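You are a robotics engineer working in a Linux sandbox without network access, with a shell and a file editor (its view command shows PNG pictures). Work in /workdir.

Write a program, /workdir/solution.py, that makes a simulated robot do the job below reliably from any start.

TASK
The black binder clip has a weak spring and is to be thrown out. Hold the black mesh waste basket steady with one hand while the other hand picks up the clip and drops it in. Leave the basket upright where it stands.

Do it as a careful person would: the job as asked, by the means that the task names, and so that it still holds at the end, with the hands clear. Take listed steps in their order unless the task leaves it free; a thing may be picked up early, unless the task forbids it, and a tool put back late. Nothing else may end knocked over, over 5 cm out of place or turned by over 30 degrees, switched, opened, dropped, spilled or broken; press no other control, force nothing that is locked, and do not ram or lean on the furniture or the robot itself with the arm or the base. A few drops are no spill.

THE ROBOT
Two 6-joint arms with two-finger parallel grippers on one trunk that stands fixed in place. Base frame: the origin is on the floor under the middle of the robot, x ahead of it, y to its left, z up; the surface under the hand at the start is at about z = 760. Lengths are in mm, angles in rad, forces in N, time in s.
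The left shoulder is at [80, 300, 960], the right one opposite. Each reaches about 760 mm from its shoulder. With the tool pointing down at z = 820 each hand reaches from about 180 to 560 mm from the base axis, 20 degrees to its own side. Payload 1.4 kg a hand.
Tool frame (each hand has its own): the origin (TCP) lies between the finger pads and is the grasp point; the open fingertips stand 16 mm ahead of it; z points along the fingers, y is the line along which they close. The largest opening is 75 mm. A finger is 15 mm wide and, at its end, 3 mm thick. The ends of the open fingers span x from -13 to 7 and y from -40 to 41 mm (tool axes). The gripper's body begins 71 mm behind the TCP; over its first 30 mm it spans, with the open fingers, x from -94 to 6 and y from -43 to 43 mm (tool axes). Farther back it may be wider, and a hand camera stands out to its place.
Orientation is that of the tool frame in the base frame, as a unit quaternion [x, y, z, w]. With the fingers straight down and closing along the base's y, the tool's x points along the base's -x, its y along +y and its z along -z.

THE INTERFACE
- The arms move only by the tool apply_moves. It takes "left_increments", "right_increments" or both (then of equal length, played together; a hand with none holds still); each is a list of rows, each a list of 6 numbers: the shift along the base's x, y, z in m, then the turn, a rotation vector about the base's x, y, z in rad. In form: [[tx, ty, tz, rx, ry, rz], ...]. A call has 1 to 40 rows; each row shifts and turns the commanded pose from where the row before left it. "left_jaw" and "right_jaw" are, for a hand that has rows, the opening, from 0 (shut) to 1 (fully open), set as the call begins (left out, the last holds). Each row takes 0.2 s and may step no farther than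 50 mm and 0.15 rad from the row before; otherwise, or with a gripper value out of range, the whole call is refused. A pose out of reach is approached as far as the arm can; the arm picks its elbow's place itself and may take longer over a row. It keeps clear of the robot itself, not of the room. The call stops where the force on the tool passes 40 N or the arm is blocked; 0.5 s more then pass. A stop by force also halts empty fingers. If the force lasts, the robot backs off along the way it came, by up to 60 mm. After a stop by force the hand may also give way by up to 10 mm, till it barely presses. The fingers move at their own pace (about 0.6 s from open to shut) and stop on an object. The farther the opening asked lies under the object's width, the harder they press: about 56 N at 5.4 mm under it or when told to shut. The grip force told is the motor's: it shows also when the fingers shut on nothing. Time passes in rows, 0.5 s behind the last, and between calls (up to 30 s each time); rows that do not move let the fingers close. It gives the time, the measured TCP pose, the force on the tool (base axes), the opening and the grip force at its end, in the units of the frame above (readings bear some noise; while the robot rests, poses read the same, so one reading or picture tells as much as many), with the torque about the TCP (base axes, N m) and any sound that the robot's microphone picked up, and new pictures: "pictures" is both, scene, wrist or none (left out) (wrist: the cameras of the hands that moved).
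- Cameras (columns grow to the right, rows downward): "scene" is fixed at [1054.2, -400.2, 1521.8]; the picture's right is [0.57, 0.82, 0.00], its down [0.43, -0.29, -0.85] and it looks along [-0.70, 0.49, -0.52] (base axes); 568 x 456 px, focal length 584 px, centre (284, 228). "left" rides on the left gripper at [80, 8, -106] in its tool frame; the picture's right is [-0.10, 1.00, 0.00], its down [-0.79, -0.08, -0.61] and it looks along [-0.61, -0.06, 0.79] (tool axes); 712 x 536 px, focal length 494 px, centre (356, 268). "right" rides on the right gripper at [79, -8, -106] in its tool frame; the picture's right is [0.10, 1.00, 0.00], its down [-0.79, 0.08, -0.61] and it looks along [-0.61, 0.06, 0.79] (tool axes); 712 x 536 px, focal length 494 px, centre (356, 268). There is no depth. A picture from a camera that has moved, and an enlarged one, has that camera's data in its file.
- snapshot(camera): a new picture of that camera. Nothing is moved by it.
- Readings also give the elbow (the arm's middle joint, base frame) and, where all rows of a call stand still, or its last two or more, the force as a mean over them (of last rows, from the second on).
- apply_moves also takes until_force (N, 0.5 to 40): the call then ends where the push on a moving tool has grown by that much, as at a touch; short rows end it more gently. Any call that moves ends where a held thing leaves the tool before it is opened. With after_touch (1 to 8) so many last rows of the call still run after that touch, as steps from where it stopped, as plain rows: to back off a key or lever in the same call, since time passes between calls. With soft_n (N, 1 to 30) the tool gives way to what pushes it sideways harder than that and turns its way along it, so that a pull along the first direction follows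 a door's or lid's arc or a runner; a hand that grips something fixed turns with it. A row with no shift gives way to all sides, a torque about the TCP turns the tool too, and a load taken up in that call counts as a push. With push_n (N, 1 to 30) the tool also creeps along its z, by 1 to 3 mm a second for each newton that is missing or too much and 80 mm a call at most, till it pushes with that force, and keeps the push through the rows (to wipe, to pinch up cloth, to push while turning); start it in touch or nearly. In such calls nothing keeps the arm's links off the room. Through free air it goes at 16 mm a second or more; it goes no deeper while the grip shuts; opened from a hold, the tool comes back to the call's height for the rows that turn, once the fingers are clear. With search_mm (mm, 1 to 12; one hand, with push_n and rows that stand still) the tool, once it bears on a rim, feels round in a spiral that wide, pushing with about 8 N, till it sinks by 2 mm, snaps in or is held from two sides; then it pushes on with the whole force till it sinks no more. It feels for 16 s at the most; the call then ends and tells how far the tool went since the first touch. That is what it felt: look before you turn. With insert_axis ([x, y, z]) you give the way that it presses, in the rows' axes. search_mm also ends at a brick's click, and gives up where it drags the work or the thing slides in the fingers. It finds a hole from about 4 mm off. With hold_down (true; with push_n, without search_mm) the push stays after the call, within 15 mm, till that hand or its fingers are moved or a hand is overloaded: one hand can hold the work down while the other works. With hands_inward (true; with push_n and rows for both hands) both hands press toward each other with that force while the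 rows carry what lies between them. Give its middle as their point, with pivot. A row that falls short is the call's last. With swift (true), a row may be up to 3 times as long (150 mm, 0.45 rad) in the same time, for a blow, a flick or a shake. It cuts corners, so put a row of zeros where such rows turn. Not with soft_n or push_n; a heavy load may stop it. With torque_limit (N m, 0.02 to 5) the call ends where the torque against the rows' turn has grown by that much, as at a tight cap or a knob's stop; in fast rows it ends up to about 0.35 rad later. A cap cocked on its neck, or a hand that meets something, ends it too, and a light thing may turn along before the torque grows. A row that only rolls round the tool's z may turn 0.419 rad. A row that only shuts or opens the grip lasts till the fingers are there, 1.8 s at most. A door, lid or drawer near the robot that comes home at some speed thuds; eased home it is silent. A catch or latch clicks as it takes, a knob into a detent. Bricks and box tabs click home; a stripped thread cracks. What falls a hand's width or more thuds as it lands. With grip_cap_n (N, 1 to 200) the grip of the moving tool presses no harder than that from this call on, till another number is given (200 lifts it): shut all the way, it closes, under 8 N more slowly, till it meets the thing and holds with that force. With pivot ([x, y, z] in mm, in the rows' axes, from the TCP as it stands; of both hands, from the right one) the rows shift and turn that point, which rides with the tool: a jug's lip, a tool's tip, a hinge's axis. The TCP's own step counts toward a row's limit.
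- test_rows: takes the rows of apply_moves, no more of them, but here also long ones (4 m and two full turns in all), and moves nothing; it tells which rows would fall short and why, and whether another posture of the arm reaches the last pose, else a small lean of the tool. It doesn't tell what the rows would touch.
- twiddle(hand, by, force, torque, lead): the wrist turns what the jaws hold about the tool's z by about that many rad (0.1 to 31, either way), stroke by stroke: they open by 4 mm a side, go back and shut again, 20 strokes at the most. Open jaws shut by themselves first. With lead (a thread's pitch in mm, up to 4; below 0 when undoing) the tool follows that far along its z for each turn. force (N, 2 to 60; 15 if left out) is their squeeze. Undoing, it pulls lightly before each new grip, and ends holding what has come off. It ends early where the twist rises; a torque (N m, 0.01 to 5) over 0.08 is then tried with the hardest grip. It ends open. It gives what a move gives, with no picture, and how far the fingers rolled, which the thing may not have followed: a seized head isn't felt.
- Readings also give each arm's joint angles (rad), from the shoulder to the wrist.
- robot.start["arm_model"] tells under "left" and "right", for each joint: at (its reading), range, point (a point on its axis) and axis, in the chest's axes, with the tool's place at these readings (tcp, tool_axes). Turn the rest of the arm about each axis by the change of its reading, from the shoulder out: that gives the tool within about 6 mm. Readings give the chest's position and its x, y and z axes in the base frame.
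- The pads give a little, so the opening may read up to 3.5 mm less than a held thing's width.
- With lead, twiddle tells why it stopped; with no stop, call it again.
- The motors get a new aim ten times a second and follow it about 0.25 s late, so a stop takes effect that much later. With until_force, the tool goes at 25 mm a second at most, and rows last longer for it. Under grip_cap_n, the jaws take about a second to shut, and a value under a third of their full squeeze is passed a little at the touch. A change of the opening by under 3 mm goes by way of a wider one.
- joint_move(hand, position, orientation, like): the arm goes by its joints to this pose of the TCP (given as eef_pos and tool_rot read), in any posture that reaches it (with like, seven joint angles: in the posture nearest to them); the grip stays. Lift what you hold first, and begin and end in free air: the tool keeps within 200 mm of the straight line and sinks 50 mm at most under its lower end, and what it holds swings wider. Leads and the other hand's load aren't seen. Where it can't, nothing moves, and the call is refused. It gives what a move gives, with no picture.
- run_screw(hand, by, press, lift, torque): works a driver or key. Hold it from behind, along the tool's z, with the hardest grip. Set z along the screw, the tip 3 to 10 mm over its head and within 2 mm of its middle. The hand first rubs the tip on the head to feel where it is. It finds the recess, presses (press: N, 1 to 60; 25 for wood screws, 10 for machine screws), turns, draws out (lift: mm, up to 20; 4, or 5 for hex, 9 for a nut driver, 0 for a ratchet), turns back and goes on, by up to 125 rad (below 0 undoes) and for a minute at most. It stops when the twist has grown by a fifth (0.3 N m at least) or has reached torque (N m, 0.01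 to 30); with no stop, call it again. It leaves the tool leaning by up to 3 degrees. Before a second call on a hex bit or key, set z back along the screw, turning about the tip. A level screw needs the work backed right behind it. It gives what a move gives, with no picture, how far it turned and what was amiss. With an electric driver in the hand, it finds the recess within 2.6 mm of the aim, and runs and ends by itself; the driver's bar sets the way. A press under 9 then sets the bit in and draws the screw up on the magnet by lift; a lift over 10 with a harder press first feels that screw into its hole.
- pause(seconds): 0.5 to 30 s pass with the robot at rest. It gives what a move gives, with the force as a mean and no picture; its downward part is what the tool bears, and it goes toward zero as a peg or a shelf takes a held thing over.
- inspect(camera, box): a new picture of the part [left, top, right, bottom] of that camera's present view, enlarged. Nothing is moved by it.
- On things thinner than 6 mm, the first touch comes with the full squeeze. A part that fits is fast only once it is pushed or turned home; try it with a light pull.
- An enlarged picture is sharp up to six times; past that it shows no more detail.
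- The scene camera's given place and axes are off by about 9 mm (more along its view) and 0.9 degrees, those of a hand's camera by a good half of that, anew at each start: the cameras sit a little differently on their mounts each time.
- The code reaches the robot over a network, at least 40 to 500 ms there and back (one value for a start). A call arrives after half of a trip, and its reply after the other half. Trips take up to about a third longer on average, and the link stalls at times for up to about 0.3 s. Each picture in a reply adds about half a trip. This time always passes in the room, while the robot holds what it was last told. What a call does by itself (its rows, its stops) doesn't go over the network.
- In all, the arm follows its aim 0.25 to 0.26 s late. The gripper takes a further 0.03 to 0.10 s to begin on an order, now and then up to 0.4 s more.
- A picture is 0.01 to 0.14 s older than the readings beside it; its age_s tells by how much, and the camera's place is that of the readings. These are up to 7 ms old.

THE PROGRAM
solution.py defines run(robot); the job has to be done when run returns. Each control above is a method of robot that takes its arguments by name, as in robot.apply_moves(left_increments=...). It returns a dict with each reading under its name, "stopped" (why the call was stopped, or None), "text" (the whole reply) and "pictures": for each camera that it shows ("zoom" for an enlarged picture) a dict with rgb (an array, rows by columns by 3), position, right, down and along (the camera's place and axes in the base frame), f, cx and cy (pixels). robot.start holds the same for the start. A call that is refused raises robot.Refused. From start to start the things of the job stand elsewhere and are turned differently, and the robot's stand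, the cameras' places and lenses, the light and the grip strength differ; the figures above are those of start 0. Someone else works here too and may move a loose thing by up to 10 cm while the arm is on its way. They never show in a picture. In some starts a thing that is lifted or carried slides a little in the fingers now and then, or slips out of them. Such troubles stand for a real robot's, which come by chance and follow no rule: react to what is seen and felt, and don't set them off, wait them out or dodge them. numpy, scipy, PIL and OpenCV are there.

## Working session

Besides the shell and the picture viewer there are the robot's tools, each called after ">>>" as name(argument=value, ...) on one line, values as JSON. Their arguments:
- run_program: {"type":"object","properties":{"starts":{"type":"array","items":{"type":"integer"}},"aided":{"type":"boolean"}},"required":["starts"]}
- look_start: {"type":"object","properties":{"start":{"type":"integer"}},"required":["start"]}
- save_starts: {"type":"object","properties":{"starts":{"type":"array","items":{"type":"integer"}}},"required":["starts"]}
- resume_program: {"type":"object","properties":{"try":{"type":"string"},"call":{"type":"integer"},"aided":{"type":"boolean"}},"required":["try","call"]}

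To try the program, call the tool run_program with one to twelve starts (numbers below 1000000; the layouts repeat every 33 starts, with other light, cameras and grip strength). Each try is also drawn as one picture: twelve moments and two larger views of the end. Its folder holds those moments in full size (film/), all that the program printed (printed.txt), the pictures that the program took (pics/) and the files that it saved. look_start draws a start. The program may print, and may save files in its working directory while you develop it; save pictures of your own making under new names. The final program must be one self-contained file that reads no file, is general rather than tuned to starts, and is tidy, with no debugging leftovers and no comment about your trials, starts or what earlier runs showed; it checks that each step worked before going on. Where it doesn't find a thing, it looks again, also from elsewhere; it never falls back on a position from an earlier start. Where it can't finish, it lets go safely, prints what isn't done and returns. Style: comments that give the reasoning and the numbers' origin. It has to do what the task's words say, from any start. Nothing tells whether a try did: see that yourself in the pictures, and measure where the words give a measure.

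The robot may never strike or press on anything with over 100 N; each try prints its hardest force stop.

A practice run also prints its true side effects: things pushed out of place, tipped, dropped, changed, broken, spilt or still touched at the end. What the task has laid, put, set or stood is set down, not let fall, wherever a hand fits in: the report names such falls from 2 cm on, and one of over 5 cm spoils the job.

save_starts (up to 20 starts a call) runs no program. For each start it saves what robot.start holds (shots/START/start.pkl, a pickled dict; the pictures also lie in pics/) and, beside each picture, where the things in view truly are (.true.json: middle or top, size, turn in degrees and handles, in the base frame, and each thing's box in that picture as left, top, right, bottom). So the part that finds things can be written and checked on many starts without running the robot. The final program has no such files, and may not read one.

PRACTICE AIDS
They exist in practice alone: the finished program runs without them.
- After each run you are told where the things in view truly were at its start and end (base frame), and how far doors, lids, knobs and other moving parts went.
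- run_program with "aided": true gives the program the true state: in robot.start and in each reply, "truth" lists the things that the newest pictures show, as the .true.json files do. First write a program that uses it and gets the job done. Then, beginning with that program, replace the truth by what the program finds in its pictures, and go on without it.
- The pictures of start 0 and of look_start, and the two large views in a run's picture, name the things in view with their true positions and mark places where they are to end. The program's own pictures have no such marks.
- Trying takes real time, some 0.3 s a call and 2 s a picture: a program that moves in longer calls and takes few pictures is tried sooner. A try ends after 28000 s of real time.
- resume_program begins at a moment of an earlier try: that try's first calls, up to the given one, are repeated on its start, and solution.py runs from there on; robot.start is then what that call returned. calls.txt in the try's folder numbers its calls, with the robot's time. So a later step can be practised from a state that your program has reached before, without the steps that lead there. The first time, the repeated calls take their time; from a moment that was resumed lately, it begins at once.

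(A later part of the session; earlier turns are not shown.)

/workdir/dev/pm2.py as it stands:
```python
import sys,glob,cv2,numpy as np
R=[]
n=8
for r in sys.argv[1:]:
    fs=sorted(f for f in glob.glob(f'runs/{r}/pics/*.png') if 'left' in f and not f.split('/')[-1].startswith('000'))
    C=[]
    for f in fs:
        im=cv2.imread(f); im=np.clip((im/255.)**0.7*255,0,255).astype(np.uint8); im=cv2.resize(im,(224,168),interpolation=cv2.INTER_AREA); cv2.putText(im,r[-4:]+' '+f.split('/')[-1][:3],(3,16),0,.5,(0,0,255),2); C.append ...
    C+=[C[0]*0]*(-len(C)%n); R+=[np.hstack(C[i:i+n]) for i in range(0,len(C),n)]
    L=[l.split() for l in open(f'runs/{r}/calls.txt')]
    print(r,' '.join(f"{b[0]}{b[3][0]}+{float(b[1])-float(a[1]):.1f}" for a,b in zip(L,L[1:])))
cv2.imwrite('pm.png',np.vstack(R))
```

```bash
cd /workdir && python3 dev/pm2.py 027_start2046 027_start2047 027_start2049 027_start2050 027_start2053 027_start2054 027_start2055 027_start2056 027_start2072; for d in runs/027_*; do echo "$d $(md5sum < $d/solution.py | cut -c1-8) $(cat $d/printed.txt)"; done; grep -n "DBG\|open(\|truth\|imwrite" solution.py; python3 -m py_compile solution.py && echo ok
```

```text
027_start2046 2s+2.6 3i+3.5 4a+5.5 5s+0.1 6a+1.6 7a+2.8 8s+0.1 9a+2.0 10a+4.2 11s+0.0 12a+1.7 13a+3.0 14a+5.4 15a+1.4 16a+4.5 17a+0.8 18a+3.8 19a+0.8 20a+2.7 21a+1.0 22a+0.8 23a+1.9 24a+2.8 25a+1.1 26a+5.7 27a+1.1 28a+1.6 29a+2.6 30a+1.6 31a+2.6 32a+2.0 33s+0.1
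027_start2047 2s+3.6 3i+4.3 4a+7.2 5s+0.1 6a+1.9 7a+3.0 8s+0.1 9a+1.7 10a+3.5 11s+0.1 12a+1.7 13a+2.7 14a+5.7 15a+1.4 16a+4.3 17a+0.8 18a+3.2 19a+0.8 20a+2.8 21a+0.9 22a+1.8 23a+2.8 24a+1.2 25a+5.4 26a+1.2 27a+1.6 28a+2.2 29a+2.0 30a+2.6 31a+1.7 32s+0.1
027_start2049 2s+3.5 3i+4.2 4a+6.3 5s+0.2 6a+2.0 7a+3.1 8s+0.2 9a+1.7 10a+4.3 11s+0.1 12a+2.0 13a+3.5 14a+1.4 15a+1.1 16a+5.7 17a+1.4 18a+6.0 19a+0.8 20a+3.3 21a+0.9 22a+2.7 23a+0.9 24a+1.8 25a+3.1 26a+1.3 27a+7.7 28a+1.2 29a+1.9 30a+2.6 31a+2.1 32a+2.5 33a+1.9 34s+0.1
027_start2050 2s+3.6 3i+4.0 4a+6.7 5s+0.1 6a+1.7 7a+3.1 8s+0.1 9a+2.1 10a+4.3 11s+0.2 12a+2.1 13a+3.6 14a+5.5 15a+1.9 16a+4.3 17a+0.9 18a+3.7 19a+0.9 20a+2.6 21a+1.0 22a+0.9 23a+1.8 24a+3.0 25a+1.3 26a+5.3 27a+1.2 28a+1.7 29a+2.6 30a+1.7 31a+2.6 32a+1.7 33s+0.1
027_start2053 2s+2.7 3i+2.6 4a+4.7 5s+0.2 6a+2.0 7a+2.6 8s+0.2 9a+2.1 10a+4.2 11s+0.2 12a+2.1 13a+3.4 14a+5.7 15a+1.5 16a+6.0 17a+0.9 18a+3.7 19a+0.9 20a+2.7 21a+0.9 22a+1.8 23a+3.1 24a+1.3 25a+7.7 26a+1.3 27a+1.8 28a+2.7 29a+1.7 30a+2.5 31a+2.7 32s+0.2
027_start2054 2s+3.3 3i+4.1 4a+6.7 5s+0.1 6a+1.7 7a+2.7 8s+0.1 9a+1.6 10a+3.9 11s+0.1 12a+2.0 13a+2.8 14a+5.4 15a+1.4 16a+3.5 17a+0.8 18a+3.2 19a+0.8 20a+2.5 21a+0.9 22a+0.8 23a+1.6 24a+3.0 25a+1.1 26a+5.4 27a+1.2 28a+2.2 29a+1.9 30a+1.6 31a+2.4 32a+1.8 33s+0.0
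027_start2055 2s+3.0 3i+4.0 4a+4.4 5s+0.1 6a+1.7 7a+2.8 8s+0.2 9a+2.0 10a+4.1 11s+0.1 12a+1.9 13a+7.4 14a+1.4 15a+5.8 16a+0.9 17a+3.6 18a+0.8 19a+2.7 20a+1.1 21a+0.8 22a+1.8 23a+2.8 24a+1.2 25a+5.9 26a+1.2 27a+1.7 28a+2.6 29a+2.1 30a+2.4 31a+1.4 32a+2.7 33s+0.1
027_start2056 2s+3.0 3i+3.4 4a+6.5 5s+0.3 6a+2.1 7a+3.0 8s+0.3 9a+2.1 10a+4.4 11s+0.3 12a+2.2 13a+3.5 14a+6.0 15a+1.7 16a+4.8 17a+1.1 18a+3.9 19a+1.0 20a+3.2 21a+1.1 22a+1.9 23a+3.3 24a+1.4 25a+7.6 26a+1.5 27a+2.0 28a+2.7 29a+1.8 30a+2.9 31a+2.8 32s+0.3
027_start2072 2s+3.9 3i+4.1 4a+6.5 5s+0.3 6a+1.9 7a+2.9 8s+0.3 9a+2.1 10a+4.2 11s+0.3 12a+2.2 13a+3.6 14a+5.8 15a+1.6 16a+5.2 17a+1.0 18a+3.8 19a+1.0 20a+2.9 21a+1.2 22a+1.0 23a+2.1 24a+3.7 25a+1.4 26a+5.5 27a+1.4 28a+2.1 29a+3.0 30a+1.8 31a+2.6 32a+2.0 33s+0.2
runs/027_start2046 f3842a2e The clip is in the basket.
runs/027_start2047 f3842a2e The clip is in the basket.
runs/027_start2048 f3842a2e The clip is in the basket.
runs/027_start2049 f3842a2e The clip is in the basket.
runs/027_start2050 f3842a2e The clip is in the basket.
runs/027_start2051 f3842a2e The clip is in the basket.
runs/027_start2052 f3842a2e The clip is in the basket.
runs/027_start2053 f3842a2e The clip is in the basket.
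runs/027_start2054 f3842a2e The clip is in the basket.
runs/027_start2055 f3842a2e The clip is in the basket.
runs/027_start2056 f3842a2e The clip is in the basket.
runs/027_start2072 f3842a2e The clip is in the basket.
ok
```

View /workdir/pm.png

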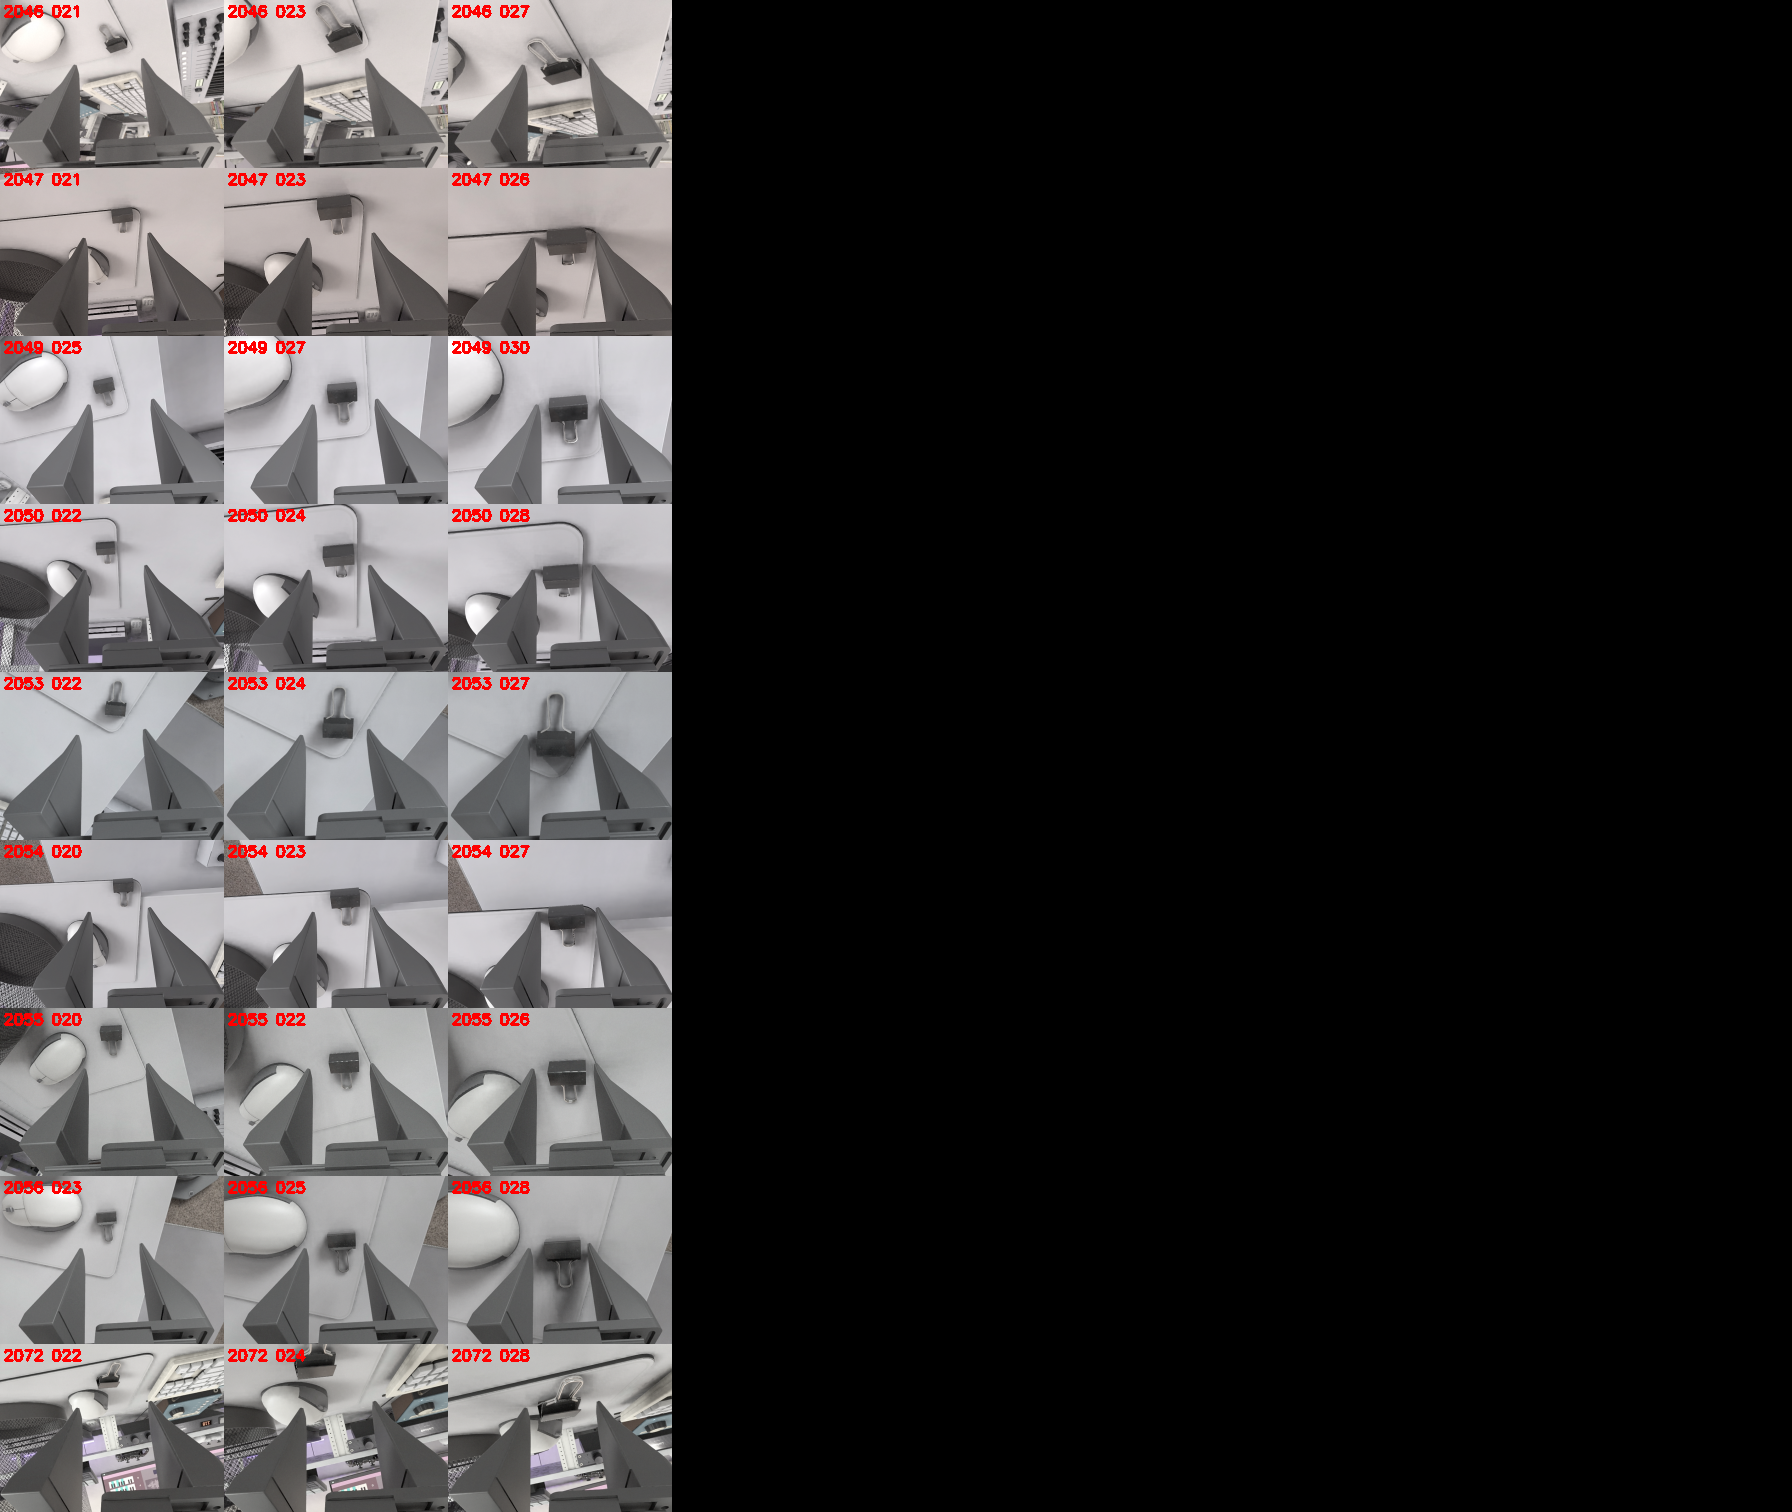

